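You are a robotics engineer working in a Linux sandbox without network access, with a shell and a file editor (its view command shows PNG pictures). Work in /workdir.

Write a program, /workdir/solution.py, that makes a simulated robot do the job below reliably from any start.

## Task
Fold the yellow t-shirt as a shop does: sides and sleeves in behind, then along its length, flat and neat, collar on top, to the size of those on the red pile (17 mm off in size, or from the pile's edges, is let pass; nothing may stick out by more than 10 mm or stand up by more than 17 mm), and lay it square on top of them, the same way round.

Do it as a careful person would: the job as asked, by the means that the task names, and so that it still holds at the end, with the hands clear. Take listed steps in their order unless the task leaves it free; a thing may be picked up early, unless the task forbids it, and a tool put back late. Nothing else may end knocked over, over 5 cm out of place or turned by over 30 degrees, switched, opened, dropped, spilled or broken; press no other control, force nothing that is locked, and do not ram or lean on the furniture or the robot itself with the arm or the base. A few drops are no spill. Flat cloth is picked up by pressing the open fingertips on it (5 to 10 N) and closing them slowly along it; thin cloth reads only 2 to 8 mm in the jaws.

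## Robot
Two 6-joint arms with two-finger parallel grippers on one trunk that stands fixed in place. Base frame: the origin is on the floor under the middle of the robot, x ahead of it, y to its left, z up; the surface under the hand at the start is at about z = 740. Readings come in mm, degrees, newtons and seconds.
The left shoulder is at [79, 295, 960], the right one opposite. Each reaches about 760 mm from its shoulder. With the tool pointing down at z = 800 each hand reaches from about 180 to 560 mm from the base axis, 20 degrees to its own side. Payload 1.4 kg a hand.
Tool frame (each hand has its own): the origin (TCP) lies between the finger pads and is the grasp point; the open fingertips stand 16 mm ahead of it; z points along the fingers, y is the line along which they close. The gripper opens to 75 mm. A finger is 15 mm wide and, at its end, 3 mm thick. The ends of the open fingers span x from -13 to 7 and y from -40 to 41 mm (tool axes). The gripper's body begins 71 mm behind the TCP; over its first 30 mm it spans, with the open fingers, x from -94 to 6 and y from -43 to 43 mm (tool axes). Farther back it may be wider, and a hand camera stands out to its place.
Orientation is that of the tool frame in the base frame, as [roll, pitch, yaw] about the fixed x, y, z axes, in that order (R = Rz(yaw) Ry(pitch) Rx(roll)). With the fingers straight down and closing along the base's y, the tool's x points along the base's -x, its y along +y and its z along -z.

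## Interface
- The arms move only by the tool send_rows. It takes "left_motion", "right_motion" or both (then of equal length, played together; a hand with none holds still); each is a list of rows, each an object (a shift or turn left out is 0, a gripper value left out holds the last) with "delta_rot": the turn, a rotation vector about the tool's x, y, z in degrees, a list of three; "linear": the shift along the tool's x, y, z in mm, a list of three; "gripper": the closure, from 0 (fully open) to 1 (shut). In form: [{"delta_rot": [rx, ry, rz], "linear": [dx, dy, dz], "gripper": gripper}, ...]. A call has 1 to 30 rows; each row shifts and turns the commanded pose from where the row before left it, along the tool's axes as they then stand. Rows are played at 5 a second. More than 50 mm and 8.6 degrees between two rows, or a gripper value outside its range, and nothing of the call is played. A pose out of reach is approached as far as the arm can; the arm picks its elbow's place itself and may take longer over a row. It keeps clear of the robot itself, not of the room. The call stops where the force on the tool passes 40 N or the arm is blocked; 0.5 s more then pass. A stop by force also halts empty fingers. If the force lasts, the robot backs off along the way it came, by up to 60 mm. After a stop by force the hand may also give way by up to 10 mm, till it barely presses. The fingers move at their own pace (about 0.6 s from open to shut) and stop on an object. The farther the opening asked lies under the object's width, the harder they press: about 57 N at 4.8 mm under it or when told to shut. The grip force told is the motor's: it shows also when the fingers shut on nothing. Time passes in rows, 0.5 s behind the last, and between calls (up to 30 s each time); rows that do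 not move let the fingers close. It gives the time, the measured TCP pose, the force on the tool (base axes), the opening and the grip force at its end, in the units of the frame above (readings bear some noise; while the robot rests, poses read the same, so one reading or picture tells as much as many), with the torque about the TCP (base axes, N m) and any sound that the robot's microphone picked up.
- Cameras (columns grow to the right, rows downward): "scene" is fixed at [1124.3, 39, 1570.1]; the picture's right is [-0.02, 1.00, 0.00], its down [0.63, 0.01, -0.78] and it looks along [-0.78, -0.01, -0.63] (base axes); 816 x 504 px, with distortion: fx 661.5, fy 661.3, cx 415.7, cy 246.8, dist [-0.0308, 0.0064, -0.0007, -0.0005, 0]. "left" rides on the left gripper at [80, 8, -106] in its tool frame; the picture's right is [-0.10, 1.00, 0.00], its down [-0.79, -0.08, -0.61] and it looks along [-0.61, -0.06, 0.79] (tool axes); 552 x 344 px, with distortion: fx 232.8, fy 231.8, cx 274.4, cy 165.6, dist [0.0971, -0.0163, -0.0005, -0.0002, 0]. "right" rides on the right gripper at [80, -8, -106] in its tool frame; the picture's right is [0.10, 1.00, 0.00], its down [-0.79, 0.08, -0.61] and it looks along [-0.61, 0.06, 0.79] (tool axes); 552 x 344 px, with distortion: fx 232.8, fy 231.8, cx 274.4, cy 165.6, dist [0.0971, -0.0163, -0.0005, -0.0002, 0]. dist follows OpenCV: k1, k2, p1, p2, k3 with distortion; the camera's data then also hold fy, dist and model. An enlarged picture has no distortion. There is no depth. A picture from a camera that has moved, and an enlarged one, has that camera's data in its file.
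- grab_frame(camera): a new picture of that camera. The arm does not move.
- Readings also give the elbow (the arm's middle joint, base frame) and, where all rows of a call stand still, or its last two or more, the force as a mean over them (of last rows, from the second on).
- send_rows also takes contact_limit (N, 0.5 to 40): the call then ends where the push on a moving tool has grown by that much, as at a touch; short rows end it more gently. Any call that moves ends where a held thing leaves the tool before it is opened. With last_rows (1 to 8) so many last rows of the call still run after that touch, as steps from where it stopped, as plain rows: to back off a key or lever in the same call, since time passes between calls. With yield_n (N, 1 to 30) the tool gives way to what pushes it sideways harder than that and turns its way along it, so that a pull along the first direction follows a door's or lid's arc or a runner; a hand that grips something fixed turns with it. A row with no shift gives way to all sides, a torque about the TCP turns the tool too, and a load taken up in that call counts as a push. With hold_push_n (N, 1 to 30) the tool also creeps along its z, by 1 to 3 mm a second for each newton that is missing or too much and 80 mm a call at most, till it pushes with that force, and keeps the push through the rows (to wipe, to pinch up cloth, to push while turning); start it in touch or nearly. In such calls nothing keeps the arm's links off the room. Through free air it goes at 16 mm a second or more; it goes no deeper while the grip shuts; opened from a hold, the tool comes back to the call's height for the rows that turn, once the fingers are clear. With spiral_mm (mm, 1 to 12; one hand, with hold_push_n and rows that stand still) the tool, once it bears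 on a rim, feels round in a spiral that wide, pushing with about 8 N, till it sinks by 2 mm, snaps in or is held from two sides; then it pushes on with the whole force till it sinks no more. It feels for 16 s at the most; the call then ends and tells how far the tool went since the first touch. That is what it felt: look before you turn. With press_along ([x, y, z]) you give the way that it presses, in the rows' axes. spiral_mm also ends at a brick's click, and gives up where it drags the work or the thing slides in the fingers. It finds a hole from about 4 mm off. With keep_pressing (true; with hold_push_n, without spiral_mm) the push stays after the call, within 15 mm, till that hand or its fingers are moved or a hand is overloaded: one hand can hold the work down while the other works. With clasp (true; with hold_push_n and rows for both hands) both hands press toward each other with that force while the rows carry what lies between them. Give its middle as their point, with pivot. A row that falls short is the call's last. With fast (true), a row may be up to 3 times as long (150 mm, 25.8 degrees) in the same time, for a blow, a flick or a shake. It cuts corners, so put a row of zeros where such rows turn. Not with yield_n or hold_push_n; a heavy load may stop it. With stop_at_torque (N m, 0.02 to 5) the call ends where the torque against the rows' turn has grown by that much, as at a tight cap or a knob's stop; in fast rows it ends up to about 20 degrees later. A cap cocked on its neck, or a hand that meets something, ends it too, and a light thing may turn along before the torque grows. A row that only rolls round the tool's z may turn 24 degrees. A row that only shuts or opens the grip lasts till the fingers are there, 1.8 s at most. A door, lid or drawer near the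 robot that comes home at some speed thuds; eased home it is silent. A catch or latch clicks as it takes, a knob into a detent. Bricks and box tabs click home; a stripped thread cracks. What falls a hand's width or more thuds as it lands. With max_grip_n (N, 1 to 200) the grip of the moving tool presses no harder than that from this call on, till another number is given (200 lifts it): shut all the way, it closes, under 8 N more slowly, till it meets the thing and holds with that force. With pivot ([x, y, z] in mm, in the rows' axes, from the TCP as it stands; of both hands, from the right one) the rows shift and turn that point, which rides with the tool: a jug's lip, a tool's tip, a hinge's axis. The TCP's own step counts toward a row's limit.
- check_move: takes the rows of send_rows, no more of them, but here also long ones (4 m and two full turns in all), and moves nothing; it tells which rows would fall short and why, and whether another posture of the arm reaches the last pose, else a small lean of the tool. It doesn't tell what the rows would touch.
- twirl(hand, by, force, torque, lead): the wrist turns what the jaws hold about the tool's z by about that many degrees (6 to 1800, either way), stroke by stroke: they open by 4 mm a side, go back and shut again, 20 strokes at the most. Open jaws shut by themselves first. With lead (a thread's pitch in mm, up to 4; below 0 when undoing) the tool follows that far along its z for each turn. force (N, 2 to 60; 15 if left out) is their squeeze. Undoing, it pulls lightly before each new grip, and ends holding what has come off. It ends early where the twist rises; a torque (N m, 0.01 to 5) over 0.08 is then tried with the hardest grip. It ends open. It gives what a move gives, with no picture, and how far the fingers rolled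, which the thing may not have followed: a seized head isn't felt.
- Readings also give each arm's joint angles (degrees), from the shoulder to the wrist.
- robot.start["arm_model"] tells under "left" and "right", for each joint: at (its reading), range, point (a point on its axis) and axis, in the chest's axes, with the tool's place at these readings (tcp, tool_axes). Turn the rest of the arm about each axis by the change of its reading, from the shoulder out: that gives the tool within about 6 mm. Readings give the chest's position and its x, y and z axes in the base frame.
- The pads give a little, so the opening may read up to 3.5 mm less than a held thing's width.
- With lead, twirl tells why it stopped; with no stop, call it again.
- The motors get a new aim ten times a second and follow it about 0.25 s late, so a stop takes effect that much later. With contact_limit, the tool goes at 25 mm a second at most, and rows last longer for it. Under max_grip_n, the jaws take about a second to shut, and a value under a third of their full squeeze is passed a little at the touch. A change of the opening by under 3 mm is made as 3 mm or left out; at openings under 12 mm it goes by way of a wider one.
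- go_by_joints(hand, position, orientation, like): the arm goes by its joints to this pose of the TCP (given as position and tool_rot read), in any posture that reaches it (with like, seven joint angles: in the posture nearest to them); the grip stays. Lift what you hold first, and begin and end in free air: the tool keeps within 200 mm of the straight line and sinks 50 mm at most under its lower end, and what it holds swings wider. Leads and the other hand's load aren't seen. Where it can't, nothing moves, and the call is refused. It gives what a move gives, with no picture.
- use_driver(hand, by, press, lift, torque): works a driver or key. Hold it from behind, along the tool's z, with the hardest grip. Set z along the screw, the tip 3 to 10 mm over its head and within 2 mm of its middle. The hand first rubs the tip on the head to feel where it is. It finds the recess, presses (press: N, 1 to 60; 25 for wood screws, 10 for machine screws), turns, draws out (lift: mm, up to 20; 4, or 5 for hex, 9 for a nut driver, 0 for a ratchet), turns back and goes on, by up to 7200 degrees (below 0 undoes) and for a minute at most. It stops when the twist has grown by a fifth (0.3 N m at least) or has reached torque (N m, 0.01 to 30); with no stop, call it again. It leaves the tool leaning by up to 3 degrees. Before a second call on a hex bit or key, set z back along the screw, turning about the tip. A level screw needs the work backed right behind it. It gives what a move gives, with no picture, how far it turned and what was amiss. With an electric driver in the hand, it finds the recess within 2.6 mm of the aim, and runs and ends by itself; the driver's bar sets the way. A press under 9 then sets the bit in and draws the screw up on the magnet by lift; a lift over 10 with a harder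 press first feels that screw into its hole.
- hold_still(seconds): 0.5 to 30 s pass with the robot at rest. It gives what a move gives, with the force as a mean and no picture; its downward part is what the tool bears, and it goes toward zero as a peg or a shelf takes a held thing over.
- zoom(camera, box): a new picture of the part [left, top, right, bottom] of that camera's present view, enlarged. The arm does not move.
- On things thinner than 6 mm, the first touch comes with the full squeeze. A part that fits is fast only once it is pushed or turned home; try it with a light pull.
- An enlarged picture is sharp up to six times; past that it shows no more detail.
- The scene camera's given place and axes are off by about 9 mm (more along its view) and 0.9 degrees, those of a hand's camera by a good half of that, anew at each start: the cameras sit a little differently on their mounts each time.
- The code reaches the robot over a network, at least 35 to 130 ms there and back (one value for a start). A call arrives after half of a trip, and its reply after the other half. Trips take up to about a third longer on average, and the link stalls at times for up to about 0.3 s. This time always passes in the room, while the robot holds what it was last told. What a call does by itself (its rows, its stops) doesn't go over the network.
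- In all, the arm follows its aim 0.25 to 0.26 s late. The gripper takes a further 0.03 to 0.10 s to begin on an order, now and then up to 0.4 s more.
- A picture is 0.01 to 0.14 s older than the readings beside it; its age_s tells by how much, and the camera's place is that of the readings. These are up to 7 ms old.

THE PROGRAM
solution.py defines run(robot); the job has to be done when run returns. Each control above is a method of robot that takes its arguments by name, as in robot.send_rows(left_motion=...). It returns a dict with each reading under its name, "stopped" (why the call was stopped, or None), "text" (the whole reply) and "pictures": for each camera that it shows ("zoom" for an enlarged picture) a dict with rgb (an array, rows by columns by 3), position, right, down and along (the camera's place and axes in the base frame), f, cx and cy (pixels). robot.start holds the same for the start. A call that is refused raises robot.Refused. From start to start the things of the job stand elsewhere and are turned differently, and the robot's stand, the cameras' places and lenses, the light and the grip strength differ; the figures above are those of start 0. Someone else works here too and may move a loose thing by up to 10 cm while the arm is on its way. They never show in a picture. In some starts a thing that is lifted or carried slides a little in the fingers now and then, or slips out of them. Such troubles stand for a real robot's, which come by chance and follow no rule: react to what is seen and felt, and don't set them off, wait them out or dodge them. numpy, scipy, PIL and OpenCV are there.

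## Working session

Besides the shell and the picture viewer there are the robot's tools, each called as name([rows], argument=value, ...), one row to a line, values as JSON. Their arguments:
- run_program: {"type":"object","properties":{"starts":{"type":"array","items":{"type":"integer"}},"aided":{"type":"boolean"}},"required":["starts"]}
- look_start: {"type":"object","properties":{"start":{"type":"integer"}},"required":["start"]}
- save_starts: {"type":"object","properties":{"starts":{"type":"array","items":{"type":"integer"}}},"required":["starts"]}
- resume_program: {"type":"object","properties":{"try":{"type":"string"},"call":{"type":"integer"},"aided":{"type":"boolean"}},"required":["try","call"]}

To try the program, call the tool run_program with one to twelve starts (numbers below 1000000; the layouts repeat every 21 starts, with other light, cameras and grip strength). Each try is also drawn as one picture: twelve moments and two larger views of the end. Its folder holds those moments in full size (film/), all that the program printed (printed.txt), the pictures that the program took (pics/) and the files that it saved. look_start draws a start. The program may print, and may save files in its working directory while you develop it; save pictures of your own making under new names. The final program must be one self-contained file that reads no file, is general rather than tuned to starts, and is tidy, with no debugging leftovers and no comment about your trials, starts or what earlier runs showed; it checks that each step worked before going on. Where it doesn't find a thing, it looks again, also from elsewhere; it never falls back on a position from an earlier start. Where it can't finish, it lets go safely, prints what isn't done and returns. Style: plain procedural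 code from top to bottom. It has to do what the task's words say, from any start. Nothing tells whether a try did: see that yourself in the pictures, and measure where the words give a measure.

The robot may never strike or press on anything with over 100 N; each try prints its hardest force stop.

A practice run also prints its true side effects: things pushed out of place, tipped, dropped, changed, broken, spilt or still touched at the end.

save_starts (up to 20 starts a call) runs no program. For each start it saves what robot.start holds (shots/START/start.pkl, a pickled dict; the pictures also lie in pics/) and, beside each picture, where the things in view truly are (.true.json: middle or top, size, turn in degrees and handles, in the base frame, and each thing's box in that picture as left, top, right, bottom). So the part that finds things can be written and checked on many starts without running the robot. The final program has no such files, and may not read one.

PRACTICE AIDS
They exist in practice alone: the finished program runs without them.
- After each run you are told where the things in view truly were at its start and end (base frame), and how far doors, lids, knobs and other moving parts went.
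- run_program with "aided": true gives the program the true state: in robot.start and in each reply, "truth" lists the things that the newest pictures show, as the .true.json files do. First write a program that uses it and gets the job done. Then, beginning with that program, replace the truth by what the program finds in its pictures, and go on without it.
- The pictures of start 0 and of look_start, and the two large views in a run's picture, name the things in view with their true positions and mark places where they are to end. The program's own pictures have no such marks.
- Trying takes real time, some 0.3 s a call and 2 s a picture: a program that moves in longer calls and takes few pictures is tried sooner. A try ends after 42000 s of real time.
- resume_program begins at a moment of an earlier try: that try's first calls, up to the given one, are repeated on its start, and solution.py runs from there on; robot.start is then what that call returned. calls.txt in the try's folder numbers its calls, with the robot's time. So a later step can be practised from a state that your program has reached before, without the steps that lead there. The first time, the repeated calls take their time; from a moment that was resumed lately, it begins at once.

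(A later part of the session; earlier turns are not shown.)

```bash
cd /workdir/dev; sed -n 62,92p parts/p6_pile.py; cat parts/p4_spread.py
```

```text
    for misses in range(4):
        shirt, pose, size = find_folded(bot, pose, FOLDED, 12)
        find_pile(bot, to_table(bot.pile.pose, corners_of(bot.pile.size + 40)))
        grips = grips_near(shirt, pose, np.array([size / 2 * place for place, _ in TOW_GRIPS]), 15 + 3 * misses)
        options = sorted((tow_ways(bot, hand, pose[None], grip, 4)[1][0] + extra, hand, i)
                         for hand in HANDS for i, (grip, (_, extra)) in enumerate(zip(grips, TOW_GRIPS)))
        moves = [plan_tow(bot, pose, hand, grips[i]) for _, hand, i in options[:3]]
        move = moves[np.argmin([move.strain + TOW_GRIPS[i][1] for move, (_, _, i) in zip(moves, options)])]
        if move.strain > UNFIT - 3:
            break
        if carry_out(bot, move):
            return
    raise Spoilt("the folded shirt is not on the pile")


def plan_nudge(bot, shirt, pose, size):
    """The short pull at its rim that brings the pack most nearly square on the pile; None if none helps."""
    corners = corners_of(size)
    wanted = from_table(pose, to_table(bot.pile.pose, corners)) - corners
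    pulls = np.mgrid[-70:71:2, -70:71:2].reshape(2, -1).T.astype(float)
    options = []
    places = np.array([place for place, _ in TOW_GRIPS] + [[0.5, 1], [0.5, -1], [0.75, 0]])
    for grip in grips_near(shirt, pose, size / 2 * places, 17):
        turns = (grip[0] * pulls[:, 1] - grip[1] * pulls[:, 0]) / (85 ** 2 + length(grip) ** 2)
        left = wanted - pulls[:, None] - turns[:, None, None] * ((corners - grip)[:, ::-1] * [-1, 1])
        errors = np.sqrt((left ** 2).sum(-1).mean(1)) + 1000 * (unit(pulls) @ unit(grip) < 0.2)
        best = errors.argmin()
        options.append((errors[best] + 2 * (grip[0] > 70), grip, pulls[best], np.degrees(turns[best])))
    for error, grip, pull, swing in sorted(options, key=lambda option: option[0]):
        if error < 0.8 * np.sqrt((wanted ** 2).sum(1).mean()) and off_pile(bot, to_table(pose, grip)) < -10:
            start, end = to_table(pose, [grip, grip + pull])
# ---------------------------------------------------------------- spreading the shirt

LONGEST_HANG = 520.0


def way_up(first, top, level, hang, count=6):
    """Places through which a hand lifts cloth till it hangs free above `top`, and the share of the way."""
    share = np.linspace(0, 1, count + 1)
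    heights = first[2] + 30 + (level + hang + 15 - first[2] - 30) * (1 - (1 - share) ** 1.3)
    return np.vstack([first, at_height(first[:2] + (top - first[:2]) * share[:, None] ** 1.3, heights)]), np.r_[0, share]


def way_down(lay, level, hang, run):
    """Places through which a hand lays hanging cloth out behind it; it draws the cloth at first and ends steeply."""
    share = np.array([0.87, 0.72, 0.56, 0.4, 0.26, 0.13, 0.05, 0])
    return at_height(lay[:2] - run * share[:, None] ** 1.35 * heading(lay[2]), level + 15 + hang * share)


def plan_draw_out(bot, grip, jaws):
    """The move that lifts the shirt at one grip and lays it out in a line, so that its lowest point trails."""
    lays = all_poses(bot)
    lying = [[-x, y] for x in (120, 300, 470) for y in (-90, 90)]
    lays = lays[lying_room(bot, placed(lays, lying)).min(1) > -60]
    tops = moved(lays, -LONGEST_HANG)[:, :2]
    common = ease(lying_room(bot, placed(lays, lying)), off_platform(tops) - 30) + length(tops - grip) / 1500
    for ends in ([[0, 0], [-410, 40]], [[0, 0], [-480, -40]]):
        common += np.min([pinching_cost(bot, hands, lays, ends, None) for hands in (HANDS, HANDS[::-1])], 0) / 2
    options = []
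    for hand in HANDS:
        cost = common + ease(laying_room(bot, hand, lays[:, :2]), pinching_room(bot, hand, grip[None]),
                             lifting_room(bot, hand, at_height(tops, bot.table_z + LONGEST_HANG + 15)))
        options += [(cost[i], hand, lays[i], tops[i]) for i in best_few(lays, cost, 3)]
    for _, hand, lay, top in sorted(options, key=lambda option: option[0]):
        track = np.vstack([way_up(at_height(grip, bot.table_z), top, bot.table_z, LONGEST_HANG)[0],
                           way_down(lay, bot.table_z, LONGEST_HANG, LONGEST_HANG)])
        move = plan_move(bot, {hand: track}, {hand: jaws}, np.zeros(len(track)), (50, 1000))
        if move.strain < UNFIT - 3:
            move.kind, move.lay, move.lying = "line", lay, to_table(lay, lying + [[20, 0], [-LONGEST_HANG, 0]])
            move.speeds = np.r_[150, [480] * 6, [400] * 5, [260] * 3]
            return move


def swing_to(hands, apart, lays, side):
    """How far the line between two hands turns, without their crossing, from the bearing `apart` to its place in each lay."""
    ahead = 90 * SIDE[hands[0]]
    return wrap(lays[..., 2] + 90 * side - ahead) - wrap(apart - ahead)


def laying_cost(bot, hands, lays, side, cloth):
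    """How hard it is for two hands to lay hanging cloth out, the first hand ending on this side (1 left) of each lay."""
    ends, tops = (dict(zip(hands, np.moveaxis(placed(lays, mirrored([x, side * cloth.span / 2])), 1, 0))) for x in (0, -cloth.run))
    cost = ease(pair_room(bot, ends), pair_room(bot, tops))
    for hand in hands:
        cost += ease(710 - length(ends[hand] - bot.arms[hand].root[:2]), off_platform(ends[hand]) - 40, off_platform(tops[hand]) - 15,
                     lifting_room(bot, hand, at_height(tops[hand], bot.table_z + cloth.hang + 15)) + 10)
    return cost


def plan_lay(bot, hands, grips, jaws, lay, side, cloth):
    """The move that lifts cloth at two grips and lays it out."""
    apart = grips[0] - grips[1]
    swing = swing_to(hands, bearing(apart), lay, side)
    up, share = way_up(at_height(grips.mean(0), bot.table_z), moved(lay, -cloth.run)[:2], bot.table_z, cloth.hang)
    middles = np.vstack([up, way_down(lay, bot.table_z, cloth.hang, cloth.run)])
    share = np.r_[share, np.ones(len(middles) - len(share))]
    spans = length(apart) + (cloth.span - length(apart)) * share
    halves = at_height(heading(bearing(apart) + swing * share) * spans[:, None] / 2, 0)
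    move = plan_move(bot, dict(zip(hands, (middles + halves, middles - halves))), dict(zip(hands, jaws)), swing * share,
                     cloth.slack, dict.fromkeys(hands, np.r_[cloth.comb * heading(lay[2]), 0]))
    move.lay, move.speeds = lay, np.r_[150, [min(cloth.hang + 60, 380)] * (len(middles) - 5), [200] * 3]
    return move


def plan_spread(bot, kind, grips, jaws, cloth, lying, wanted):
    """The best move that lifts the shirt at two grips, stretches it and lays it out behind the hands; None if there is none.

    `lying` are points of the cloth in the frame of a lay in which the first grip ends on the left.
    `wanted(lays, side)` gives the further cost of each lay in which the first grip ends on that side.
    """
    options = []
    for side in (1, -1):
        lays = all_poses(bot)
        rooms = lying_room(bot, placed(lays, np.vstack([lying * [1, side], mirrored([-cloth.run, 120])])))
        lays, rooms = lays[rooms.min(1) > -50], rooms[rooms.min(1) > -50]
        common = ease(rooms) + wanted(lays, side)
        for hands in (HANDS, HANDS[::-1]):
            cost = (common + laying_cost(bot, hands, lays, side, cloth) + pinching_cost(bot, hands, np.zeros((1, 3)), grips, None)
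                    + 0.5 * (swing_to(hands, bearing(grips[0] - grips[1]), lays, side) / 120) ** 2)
            options += [(cost[i], hands, side, lays[i]) for i in best_few(lays, cost, 4)]
    best = None
    for cost, hands, side, lay in sorted(options, key=lambda option: option[0])[:8]:
        if best and best.cost < cost + 1.5:
            break
        move = plan_lay(bot, hands, grips, jaws, lay, side, cloth)
        move.kind, move.cost, move.lying = kind, cost + move.strain / 3, to_table(lay, lying * [1, side])
        if move.strain < UNFIT - 3 and (best is None or move.cost < best.cost):
            best = move
    return best


def regrip_cost(bot, poses, grips, jaws=None):
    return np.min([pinching_cost(bot, hands, poses, grips, jaws) for hands in (HANDS, HANDS[::-1])], 0)


def plan_by_ends(bot, shirt, ends):
    """Spread a shirt that lies in a line by its two ends; if the first is a cuff, the shoulders come to trail."""
    grips, jaws = zip(*(grip_at_tip(shirt, end) for end in ends))
    cloth = SimpleNamespace(span=max(length(grips[0] - grips[1]) + 30, 450), hang=320, run=335, slack=(50, 70), comb=0)
    lying = np.vstack([mirrored(point) for point in ((10, 250), (-160, 200), (-310, 140))])

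    def wanted(lays, side):
        return sum(regrip_cost(bot, lays, [[-175, way * 165], [-280, -way * 90]]) for way in (1, -1)) / 2

    return plan_spread(bot, "ends", np.array(grips), jaws, cloth, lying, wanted)


def shoulder_grips(shirt, pose, farthest):
    """Two places just inside the shoulders, as far from the collar as both run on unfolded, and that distance."""
    steps, facing = np.arange(7, farthest // 4 + 3), outward(shirt.outline, 4)
    runs = [(length(shirt.outline - to_table(pose, [0, side * 53])).argmin() + side * steps) % len(facing) for side in (1, -1)]
    unfolded = np.all([np.abs(side * wrap(facing[run] - pose[2]) - 33) < 32 for side, run in zip((1, -1), runs)], 0)
    last = max(np.cumprod(unfolded).sum() - 3, 0)
    return np.array([shirt.outline[run[last]] - 14 * heading(facing[run[last]]) for run in runs]), 4.0 * steps[last]


def plan_by_shoulders(bot, shirt, pose, face_up, lays_done):
    """Lay the shirt out flat by its shoulders, if possible face down and where it is easily folded."""
    grips, distance = shoulder_grips(shirt, pose, dev_farthest(80 if face_up else 108, face_up))  #DEV
    x, y = -13 - 0.42 * distance, 47 + 0.9 * distance
    dev_say("shoulders at", x, y, from_table(pose, grips))  #DEV
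    cloth = SimpleNamespace(span=max(2 * y, length(grips[0] - grips[1])) + 8, hang=SHIRT_LENGTH + x, run=SHIRT_LENGTH + x + 45,
                            slack=(35, 30), comb=25)

    def wanted(lays, side):
        if face_up == (side < 0):
            return folding_cost(bot, moved(lays, -x))
        return 8 + 8 * lays_done + regrip_cost(bot, lays, mirrored([0, 125]), 0)

    return plan_spread(bot, "shoulders", grips, [pose[2]] * 2, cloth, LYING_RIM - [x, 0], wanted)


def plan_by_hem(bot, shirt, pose):
    """Lay the shirt out by the corners of its hem, so that the shoulders come to trail."""
    grips = grips_near(shirt, pose, mirrored(HEM_CORNER), 13)
    cloth = SimpleNamespace(span=max(length(grips[0] - grips[1]), 280) + 10, hang=415, run=450, slack=(45, 45), comb=25)
    lying = np.vstack([mirrored(point) for point in ((15, 155), (-130, 160), (-270, 220), (-350, 170), (-420, 60))])
    return plan_spread(bot, "hem", to_table(pose, grips), [pose[2]] * 2, cloth, lying,
                       lambda lays, side: regrip_cost(bot, lays, mirrored([-370, 125]), 0))


def plan_line(bot, shirt, last):
    """The move that draws the shirt out by a cuff, or else by the sharpest tip that a hand can reach."""
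    out_of_reach = np.maximum(25 - np.max([pinching_room(bot, hand, shirt.outline) for hand in HANDS], 0), 0)
    cost = cloth_around(shirt, 40) + out_of_reach / 100
    if last and last.kind == "line":
        cost += 0.001 * from_table(last.lay, shirt.outline)[:, 0]
    else:
        cuff = to_table(match_rim(shirt, CUFF_RIM)[0], HALF_SHIRT[5:7])
        cost += 0.004 * length(shirt.outline[:, None] - cuff).min(1)
    return plan_draw_out(bot, *grip_at_tip(shirt, shirt.outline[cost.argmin()]))


def flat_pose(shirt, pose, part, leeway):
    """The pose of a shirt near the given one if this part of its body and shoulders lies flat; else None."""
    pose, _ = match_rim(shirt, BODY_RIM & part, pose[2] + np.arange(-36, 37, 3.0))
    gaps = rim_gaps(shirt, pose)[0]
    dev_say("flat?", pose, "gaps body %.0f yoke %.0f" % (gaps[part & BODY_RIM].max(), gaps[part & (RIM_X > -30)].max()))  #DEV
    return pose if gaps[part & (BODY_RIM | (RIM_X > -30))].max() < 15 + leeway else None


def sleeve_tip(shirt, pose, side):
    """The middle of the outermost part of a sleeve, in the shirt's frame."""
    x, y = from_table(pose, shirt.points).T * [[1], [side]]
    reach = np.max(y, where=x > -270, initial=0)
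    return np.array([np.mean(x[(x > -270) & (y > reach - 35)]), side * reach])


def ready_pose(shirt, yoke, leeway):
    """The pose of a shirt, with its neck at `yoke`, that lies flat enough to be folded; else None."""
    pose = flat_pose(shirt, yoke, True, leeway)
    if pose is None or length(pose[:2] - yoke[:2]) > 22 + leeway:
        return None
    dev_say("sleeves", [sleeve_tip(shirt, pose, side) for side in (1, -1)], "neck", from_table(pose, yoke[:2]))  #DEV
    return pose if min(side * sleeve_tip(shirt, pose, side)[1] for side in (1, -1)) > 172 - 2 * leeway else None


def spread(bot):
    """Work on the shirt till it lies flat and face down; gives it and its pose."""
    shirt, last, lays = find_shirt(bot, None, 8), None, []
    for _ in range(30):
        move, done = None, lays.count("shoulders")
        if len(shirt.points) * CELL ** 2 > 65000:
            yoke = find_yoke(shirt, moved(last.lay, -415)[:2] if last and last.kind == "hem" else None)
            if yoke is not None:
                face_up = shows_front(bot, shirt, yoke)
                pose = None if face_up else ready_pose(shirt, yoke, 3 * max(done - 1, 0))
                if pose is not None:
                    return shirt, pose
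                move = done < 4 and plan_by_shoulders(bot, shirt, yoke, face_up, done)
            if not move and done < 4 and lays[-2:] != ["hem"] * 2:
                hem = find_hem(shirt)
                move = hem is not None and plan_by_hem(bot, shirt, hem)
        if not move and last and last.kind == "line":
            along = from_table(last.lay, shirt.outline)[:, 0]
            move = np.ptp(along) > 360 and plan_by_ends(bot, shirt, [tip_near(shirt, shirt.outline[i], 25) for i in (along.argmax(), along.argmin())])
        move = move or plan_line(bot, shirt, last)
        if not move:
            raise GiveUp("the shirt is not spread out: no hand can lift it")
        last = move if carry_out(bot, move) else None
        lays = [] if move.kind == "line" else lays + [move.kind]
        shirt = find_shirt(bot, move.lying if last else np.vstack([move.lying, shirt.outline[::20]]))
    raise GiveUp("the shirt is not spread out")
```

```bash
cd /workdir/dev; cat parts/p2z_shape.py; grep -n "^def \|^[A-Z_]* =" parts/p2_sight.py
```

```text
# ---------------------------------------------------------------- the shirt's shape

# One half of the flat shirt's outline in its own frame: x toward the collar, from the collar's top.
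SHIRT_LENGTH, HALF_WIDTH = 430.0, 155.0
HALF_SHIRT = np.array([[-16.0, 0], [-12, 30], [0, 53], [-38, 134], [-72, 190], [-109, 243], [-189, 201], [-173, 157],
                       [-SHIRT_LENGTH, HALF_WIDTH], [-SHIRT_LENGTH, 0]])
CUFF, HEM_CORNER = HALF_SHIRT[5:7].mean(0), HALF_SHIRT[8]
SHIRT_CORNERS = np.vstack([HALF_SHIRT, HALF_SHIRT[-2::-1] * [1, -1]])
SHIRT_RIM = np.vstack([between(a, b, length(b - a) / 7) for a, b in zip(SHIRT_CORNERS, SHIRT_CORNERS[1:])])
RIM_X, RIM_Y = SHIRT_RIM.T
LYING_RIM = np.vstack([mirrored(point) for point in (*HALF_SHIRT[[2, 3, 5, 8]], (-230, 205), (-330, HALF_WIDTH), (-SHIRT_LENGTH, 50))])
TOP_RIM = RIM_X > -200
YOKE_RIM = RIM_X > -50
HEM_RIM = RIM_X < -270
BODY_RIM = (RIM_X < -235) | (RIM_X > -22)
CUFF_RIM = (SHIRT_RIM @ [-0.47, 0.88] > 238) & TOP_RIM


def outward(outline, reach):
    """Bearings of a counter-clockwise outline's outer side."""
    return bearing(np.roll(outline, -reach, 0) - np.roll(outline, reach, 0)) - 90


def rim_gaps(shirt, pose):
    """For each point of the flat shirt's rim: how far outside the cloth it lies, and how well on the outline (0 to 1)."""
    places = to_table(pose, SHIRT_RIM)
    nearest = cKDTree(shirt.outline).query(places)[1]
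    skew = wrap(outward(shirt.outline, 3)[nearest] - outward(SHIRT_RIM, 2) - pose[2])
    gaps = map_value(shirt.distance, places)
    return gaps, np.exp(-(gaps / 9) ** 2 - (skew / 30) ** 2)


def settle_pose(shirt, pose, points):
    return least_squares(lambda p: map_value(shirt.distance, to_table(p, points)), pose, loss="cauchy", f_scale=4,
                         x_scale=[1, 1, 0.3], max_nfev=25).x


def match_rim(shirt, part, angles=np.arange(0, 360, 3.0)):
    """The pose in which a part of the flat shirt's rim lies best on the outline, and the share of it that does."""
    outline, bearings = shirt.outline[::2], outward(shirt.outline, 3)[::2]
    points, middle = SHIRT_RIM[part], SHIRT_RIM[part].mean(0)
    corner = outline.mean(0) - 600
    peaks = []
    for angle in angles:
        seen, model = np.nonzero(np.abs(wrap(bearings[:, None] - outward(SHIRT_RIM, 2)[part] - angle)) < 20)
        middles = outline[seen] - to_table(np.array([0, 0, angle]), points[model] - middle)
        votes = np.bincount(np.clip((middles - corner) / 6, 0, 199).astype(int) @ [200, 1], minlength=40000)
        votes = cv2.GaussianBlur(votes.reshape(200, 200).astype(np.float32), (0, 0), 1.1)
        place = corner + 6 * (np.array(np.unravel_index(votes.argmax(), votes.shape)) + 0.5)
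        peaks.append((votes.max(), moved(np.r_[place, angle], *-middle)))
    heights = np.array([height for height, _ in peaks])
    summits = np.flatnonzero(heights == ndimage.maximum_filter1d(heights, 7, mode="wrap"))
    poses = [settle_pose(shirt, peaks[i][1], points) for i in summits[np.argsort(-heights[summits])[:5]]]
    shares = [rim_gaps(shirt, pose)[1][part].mean() for pose in poses]
    return poses[np.argmax(shares)], max(shares)


def covered(shirt, pose, low, high):
    """The share of a box, given in the frame of a pose, that is cloth."""
    points = np.mgrid[low[0]:high[0]:10, low[1]:high[1]:10].reshape(2, -1).T
    return (map_value(shirt.distance, to_table(pose, points)) < 0).mean()


def find_neck(shirt):
    """The stretch of the outline that is most like a notch between two sloping shoulders: its misfit and the shirt's pose by it."""
    steps = np.arange(-28, 29)
    stretches = shirt.outline[(np.arange(len(shirt.outline))[:, None] + steps) % len(shirt.outline)]
    found = []
    for half in range(10, 16):
        right, left = stretches[:, 28 - half], stretches[:, 28 + half]
        across, width = unit(left - right), length(left - right)[:, None] / 2
        x, y = (((stretches - (left + right)[:, None] / 2) * axis[:, None]).sum(-1) for axis in (across[:, ::-1] * [1, -1], across))
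        shapes = np.stack([(np.abs(steps) < half) * (1 - (y / width) ** 2), (steps < -half) * (-y - width), (steps > half) * (y - width)], -1)
        sizes = np.clip(-(shapes * x[..., None]).sum(1) / ((shapes ** 2).sum(1) + 1e-9), [9, 0.3, 0.3], [24, 1, 1])
        misses = (x + (shapes * sizes[:, None]).sum(-1)) * np.where(np.abs(steps) <= half + 2, 1, 0.35)
        misfit = np.sqrt((misses ** 2).mean(1)) + np.abs(width[:, 0] - 50) / 25
        best = misfit.argmin()
        found.append((misfit[best], np.r_[(left[best] + right[best]) / 2, bearing(across[best]) - 90]))
    return min(found, key=lambda neck: neck[0])


def find_yoke(shirt, expected):
    """The shirt's pose by its neck and shoulders, or None; less is asked of them near a place where they are expected."""
    misfit, pose = find_neck(shirt)
    dev_say("neck? %.2f" % misfit, pose)  #DEV
    if misfit > (2.6 if expected is not None and length(pose[:2] - expected) < 90 else 1.65):
        pose, share = max((match_rim(shirt, TOP_RIM & (side * RIM_Y > -90)) for side in (1, -1)), key=lambda match: match[1])
        dev_say("one side? %.2f" % share, pose)  #DEV
        if share < 0.66:
            return None
    return pose if covered(shirt, pose, (-130, -90), (-45, 90)) > 0.85 else None


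def find_hem(shirt):
    """The shirt's pose by its hem with both sides, or else with one; None if the outline shows neither."""
    pose, share = match_rim(shirt, HEM_RIM)
    dev_say("hem? %.2f" % share, pose)  #DEV
    if share > 0.7:
        return pose
    pose, share = max((match_rim(shirt, (RIM_X < -425) | ((RIM_X < -300) & (side * RIM_Y > 0))) for side in (1, -1)),
                      key=lambda match: match[1])
    dev_say("hem, one side? %.2f" % share, pose)  #DEV
    return pose if share > 0.83 else None


def cloth_around(shirt, radius):
    """For each point of the outline, the share of a disk round it that is cloth: a quarter at a square corner."""
    counts = cKDTree(shirt.points).query_ball_point(shirt.outline, radius, return_length=True)
    return counts * CELL ** 2 / (np.pi * radius ** 2)


def tip_near(shirt, place, reach):
    """The sharpest point of the outline near a place on it."""
    distance = length(shirt.outline - place)
    return shirt.outline[np.argmin(np.where(distance < reach, cloth_around(shirt, 40), 1) + 0.001 * distance)]


def grip_at_tip(shirt, tip):
    """Where to pinch a tip of the outline, and the bearing along which the jaws should close."""
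    inward = unit(shirt.points[length(shirt.points - tip) < 40].mean(0) - tip)
    return tip + 18 * inward, bearing(inward)


def grips_near(shirt, pose, points, inset):
    """The points nearest to the given ones that lie so far inside the cloth, all in the frame of a pose."""
    inside = from_table(pose, shirt.points[map_value(shirt.distance, shirt.points) < -inset])
    return inside[cKDTree(inside).query(points)[1]]


def measure_folded(shape, angle):
    """A folded shirt with its collar toward about this bearing: the pose of its middle, and its length and width."""
    pose = np.r_[shape.points.mean(0), angle]
    for _ in range(4):
        x, y = from_table(pose, shape.outline).T
        facing = wrap(outward(shape.outline, 4) - pose[2])
        along = (x > x.min() + 25) & (x < x.max() - 45)
        left, right = along & (np.abs(facing - 90) < 40), along & (np.abs(facing + 90) < 40)
        bottom = (np.abs(facing) > 140) & (x < x.min() + 45)
        if min(left.sum(), right.sum(), bottom.sum()) < 5:
            raise Spoilt("the folded shirt has no clear edges")
        slopes = [np.polyfit(x[side], y[side], 1)[0] for side in (left, right)]
        low, high = np.array([np.median(x[bottom]), np.median(y[right])]), np.array([x.max(), np.median(y[left])])
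        pose = moved(pose, *(low + high) / 2, np.degrees(np.arctan(np.mean(slopes))))
    return pose, high - low


def find_pile(bot, near=None):
    seen = find_patch(bot, 2, bot.table_z + 33, near, "red pile")
    centre, size, angle = cv2.minAreaRect(seen.outline.astype(np.float32))
    pose = np.r_[centre, angle + 90 * (size[1] > size[0])]
    ends = to_table(pose, [[x * max(size) / 2, y] for x in (1, -1) for y in np.linspace(-0.4, 0.4, 17) * min(size)])
    shoulders_ahead = np.diff(map_value(seen.distance, ends).reshape(2, -1).mean(1))[0] < 0
    pose, size = measure_folded(seen, pose[2] + (0 if shoulders_ahead else 180))
    bot.pile = SimpleNamespace(pose=pose, size=size, top=bot.table_z + 42)
    dev_pile(bot)  #DEV


def find_shirt(bot, near=None, height=3):
    shirt = find_patch(bot, 1, bot.table_z + height, near, "yellow shirt")
    dev_look(bot, shirt, height)  #DEV
    return shirt


def close_up(bot, grid):
    """The brightness of a grid of points in space, from an enlarged picture by the hand that sees them best."""
    samples = grid[::14, ::15].reshape(-1, 3)
    postures = {hand: np.vstack([joints_now(bot, hand), bot.lookouts[hand]]) for hand in HANDS}
    quality = {hand: sight_quality(bot, hand, postures[hand], samples).min(1) + 0.15 * (np.arange(len(postures[hand])) == 0)
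               for hand in HANDS}
    hand = max(HANDS, key=lambda hand: quality[hand].max())
    if quality[hand].argmax() > 0:
        travel(bot, {hand: postures[hand][quality[hand].argmax()]})
        regain_aim(bot)
    view = snap(bot, hand)
    settle_view(bot, view)
    place, axes = camera_pose(bot, view)
    pixels = pixels_of(view.lens, (samples - place) @ axes)
    box = np.clip(np.r_[pixels.min(0) - 4, pixels.max(0) + 4], [0, 0, 20, 20], [531, 323, 551, 343])
    picture = bot.robot.zoom(camera=hand, box=box.astype(int).tolist())["pictures"]["zoom"]
    pixels = pixels_of({key: picture[key] for key in ("f", "cx", "cy")}, (grid - place) @ axes @ view.told[1].T @ told_pose(picture)[1])
    light = cv2.GaussianBlur(picture["rgb"][..., :2].mean(-1, dtype=np.float32), (0, 0), 0.8)
    return cv2.remap(light, pixels.astype(np.float32), None, cv2.INTER_LINEAR, borderMode=cv2.BORDER_REPLICATE)


def shows_front(bot, shirt, pose):
    """Whether the front of the shirt is on top: its deep neckline shows as two dark arcs well inside the outline."""
    grid = to_table(pose, np.moveaxis(np.mgrid[25:-116:-1, -90:91], 0, -1))
    picture = close_up(bot, at_height(grid, bot.table_z + 3))
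    level = np.log(cv2.GaussianBlur(picture, (0, 0), 0.8) + 4)
    seams = np.minimum(cv2.morphologyEx(level, cv2.MORPH_BLACKHAT, disk(4)), 0.15) * (map_value(shirt.distance, grid) < -19)
    depth, bend, middle, y = np.meshgrid(np.arange(45, 90.0), np.arange(0.008, 0.02, 0.002), np.arange(-15, 16, 3), np.arange(-30, 31, 2))
    arcs = [ndimage.map_coordinates(seams, [25 + depth - inner - tighter * bend * y ** 2, 90 + middle + y], order=1).mean(-1)
            for inner, tighter in ((0, 1), (13, 1.25))]
    dev_face(bot, pose, picture, np.minimum(*arcs).max())  #DEV
    return np.minimum(*arcs).max() > 0.042
3:TABLE_TINT = np.array([0.175, 0.125])                    # log green over red, and over blue
5:GRIPPER_OUTLINE = np.array([[205, 128], [228, 135], [228, 272], [268, 272], [272, 240], [328, 240], [316, 135],
8:SHUT_OUTLINE = np.array([[255, 122], [294, 122], [355, 205], [415, 255], [450, 344], [99, 344], [134, 255], [190, 205]])
9:FINGERTIPS = np.array([[1.5, -39.5, 0], [1.5, 39.5, 0]])  # from the tip, with the gripper open
11:ARM_ERRORS = np.r_[np.zeros(6), 0, 0.05, 0.05, 0.3, 0.2, 0.2, 0, 0.1, 0.1, 0.1, 0.1, 0.15, np.zeros(9), 0, -0.9]
12:ARM_SPREAD = np.r_[[0.35] * 3, 2.5, 2, 2.5, 1e-3, 0.03, 0.04, 0.12, 0.15, 0.1, 1e-3, [0.05] * 5, [4] * 3, [0.35] * 3,
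14:MID_POSTURE = np.array([0.0, 30, 105, 45, 90, 0])        # here the readings place the tip best
15:SCENE_SPREAD = np.r_[[7.0] * 3, [0.7] * 3]
18:def gripper_mask(hand, shut=False):
23:def tints(rgb):
28:def colour_cast(rgb):
37:def colour_masks(rgb, cast):
47:def rays(lens, pixels):
55:def pixels_of(lens, points):
65:def on_level(place, directions, z):
69:def told_pose(picture):
74:def table_rim(lens, table, hidden):
92:def fingertip_pixels(bot, hand):
105:def whole_view(bot, camera, picture):
120:def snap(bot, camera):
124:def camera_pose(bot, view, arm=None):
137:SURVEY = np.array([[-45.0, -5, 135, 10, 120, -105], [-25, 30, 40, 55, 65, -105], [15, 35, 60, 75, 65, -90],
143:def rim_on_table(bot, view):
150:def rim_sides(bot, view):
154:def guess_table(bot):
168:def rim_misfit(place, axes, rim, sides, table, table_z):
175:def calibrate(bot, tolerances):
215:def set_errors(bot, errors):
220:def settle_view(bot, view):
231:def table_room(bot, points):
236:def wake(robot):
253:def survey(bot):
264:CELL = 2.0
265:MAP_ORIGIN = np.array([-200.0, -900.0])
266:MAP_SHAPE = (600, 900)
269:def map_points(cells):
273:def map_value(layer, points):
277:def lookouts(hand):
286:def sight_quality(bot, hand, postures, points):
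300:def look_at(bot, points, views, hands=HANDS):
333:def seen_at(bot, view, layer, points):
340:def colour_map(bot, views, colour, z):
359:def outline_of(patch):
367:def shape_of(patch):
374:def find_patch(bot, colour, z, near, name):
```

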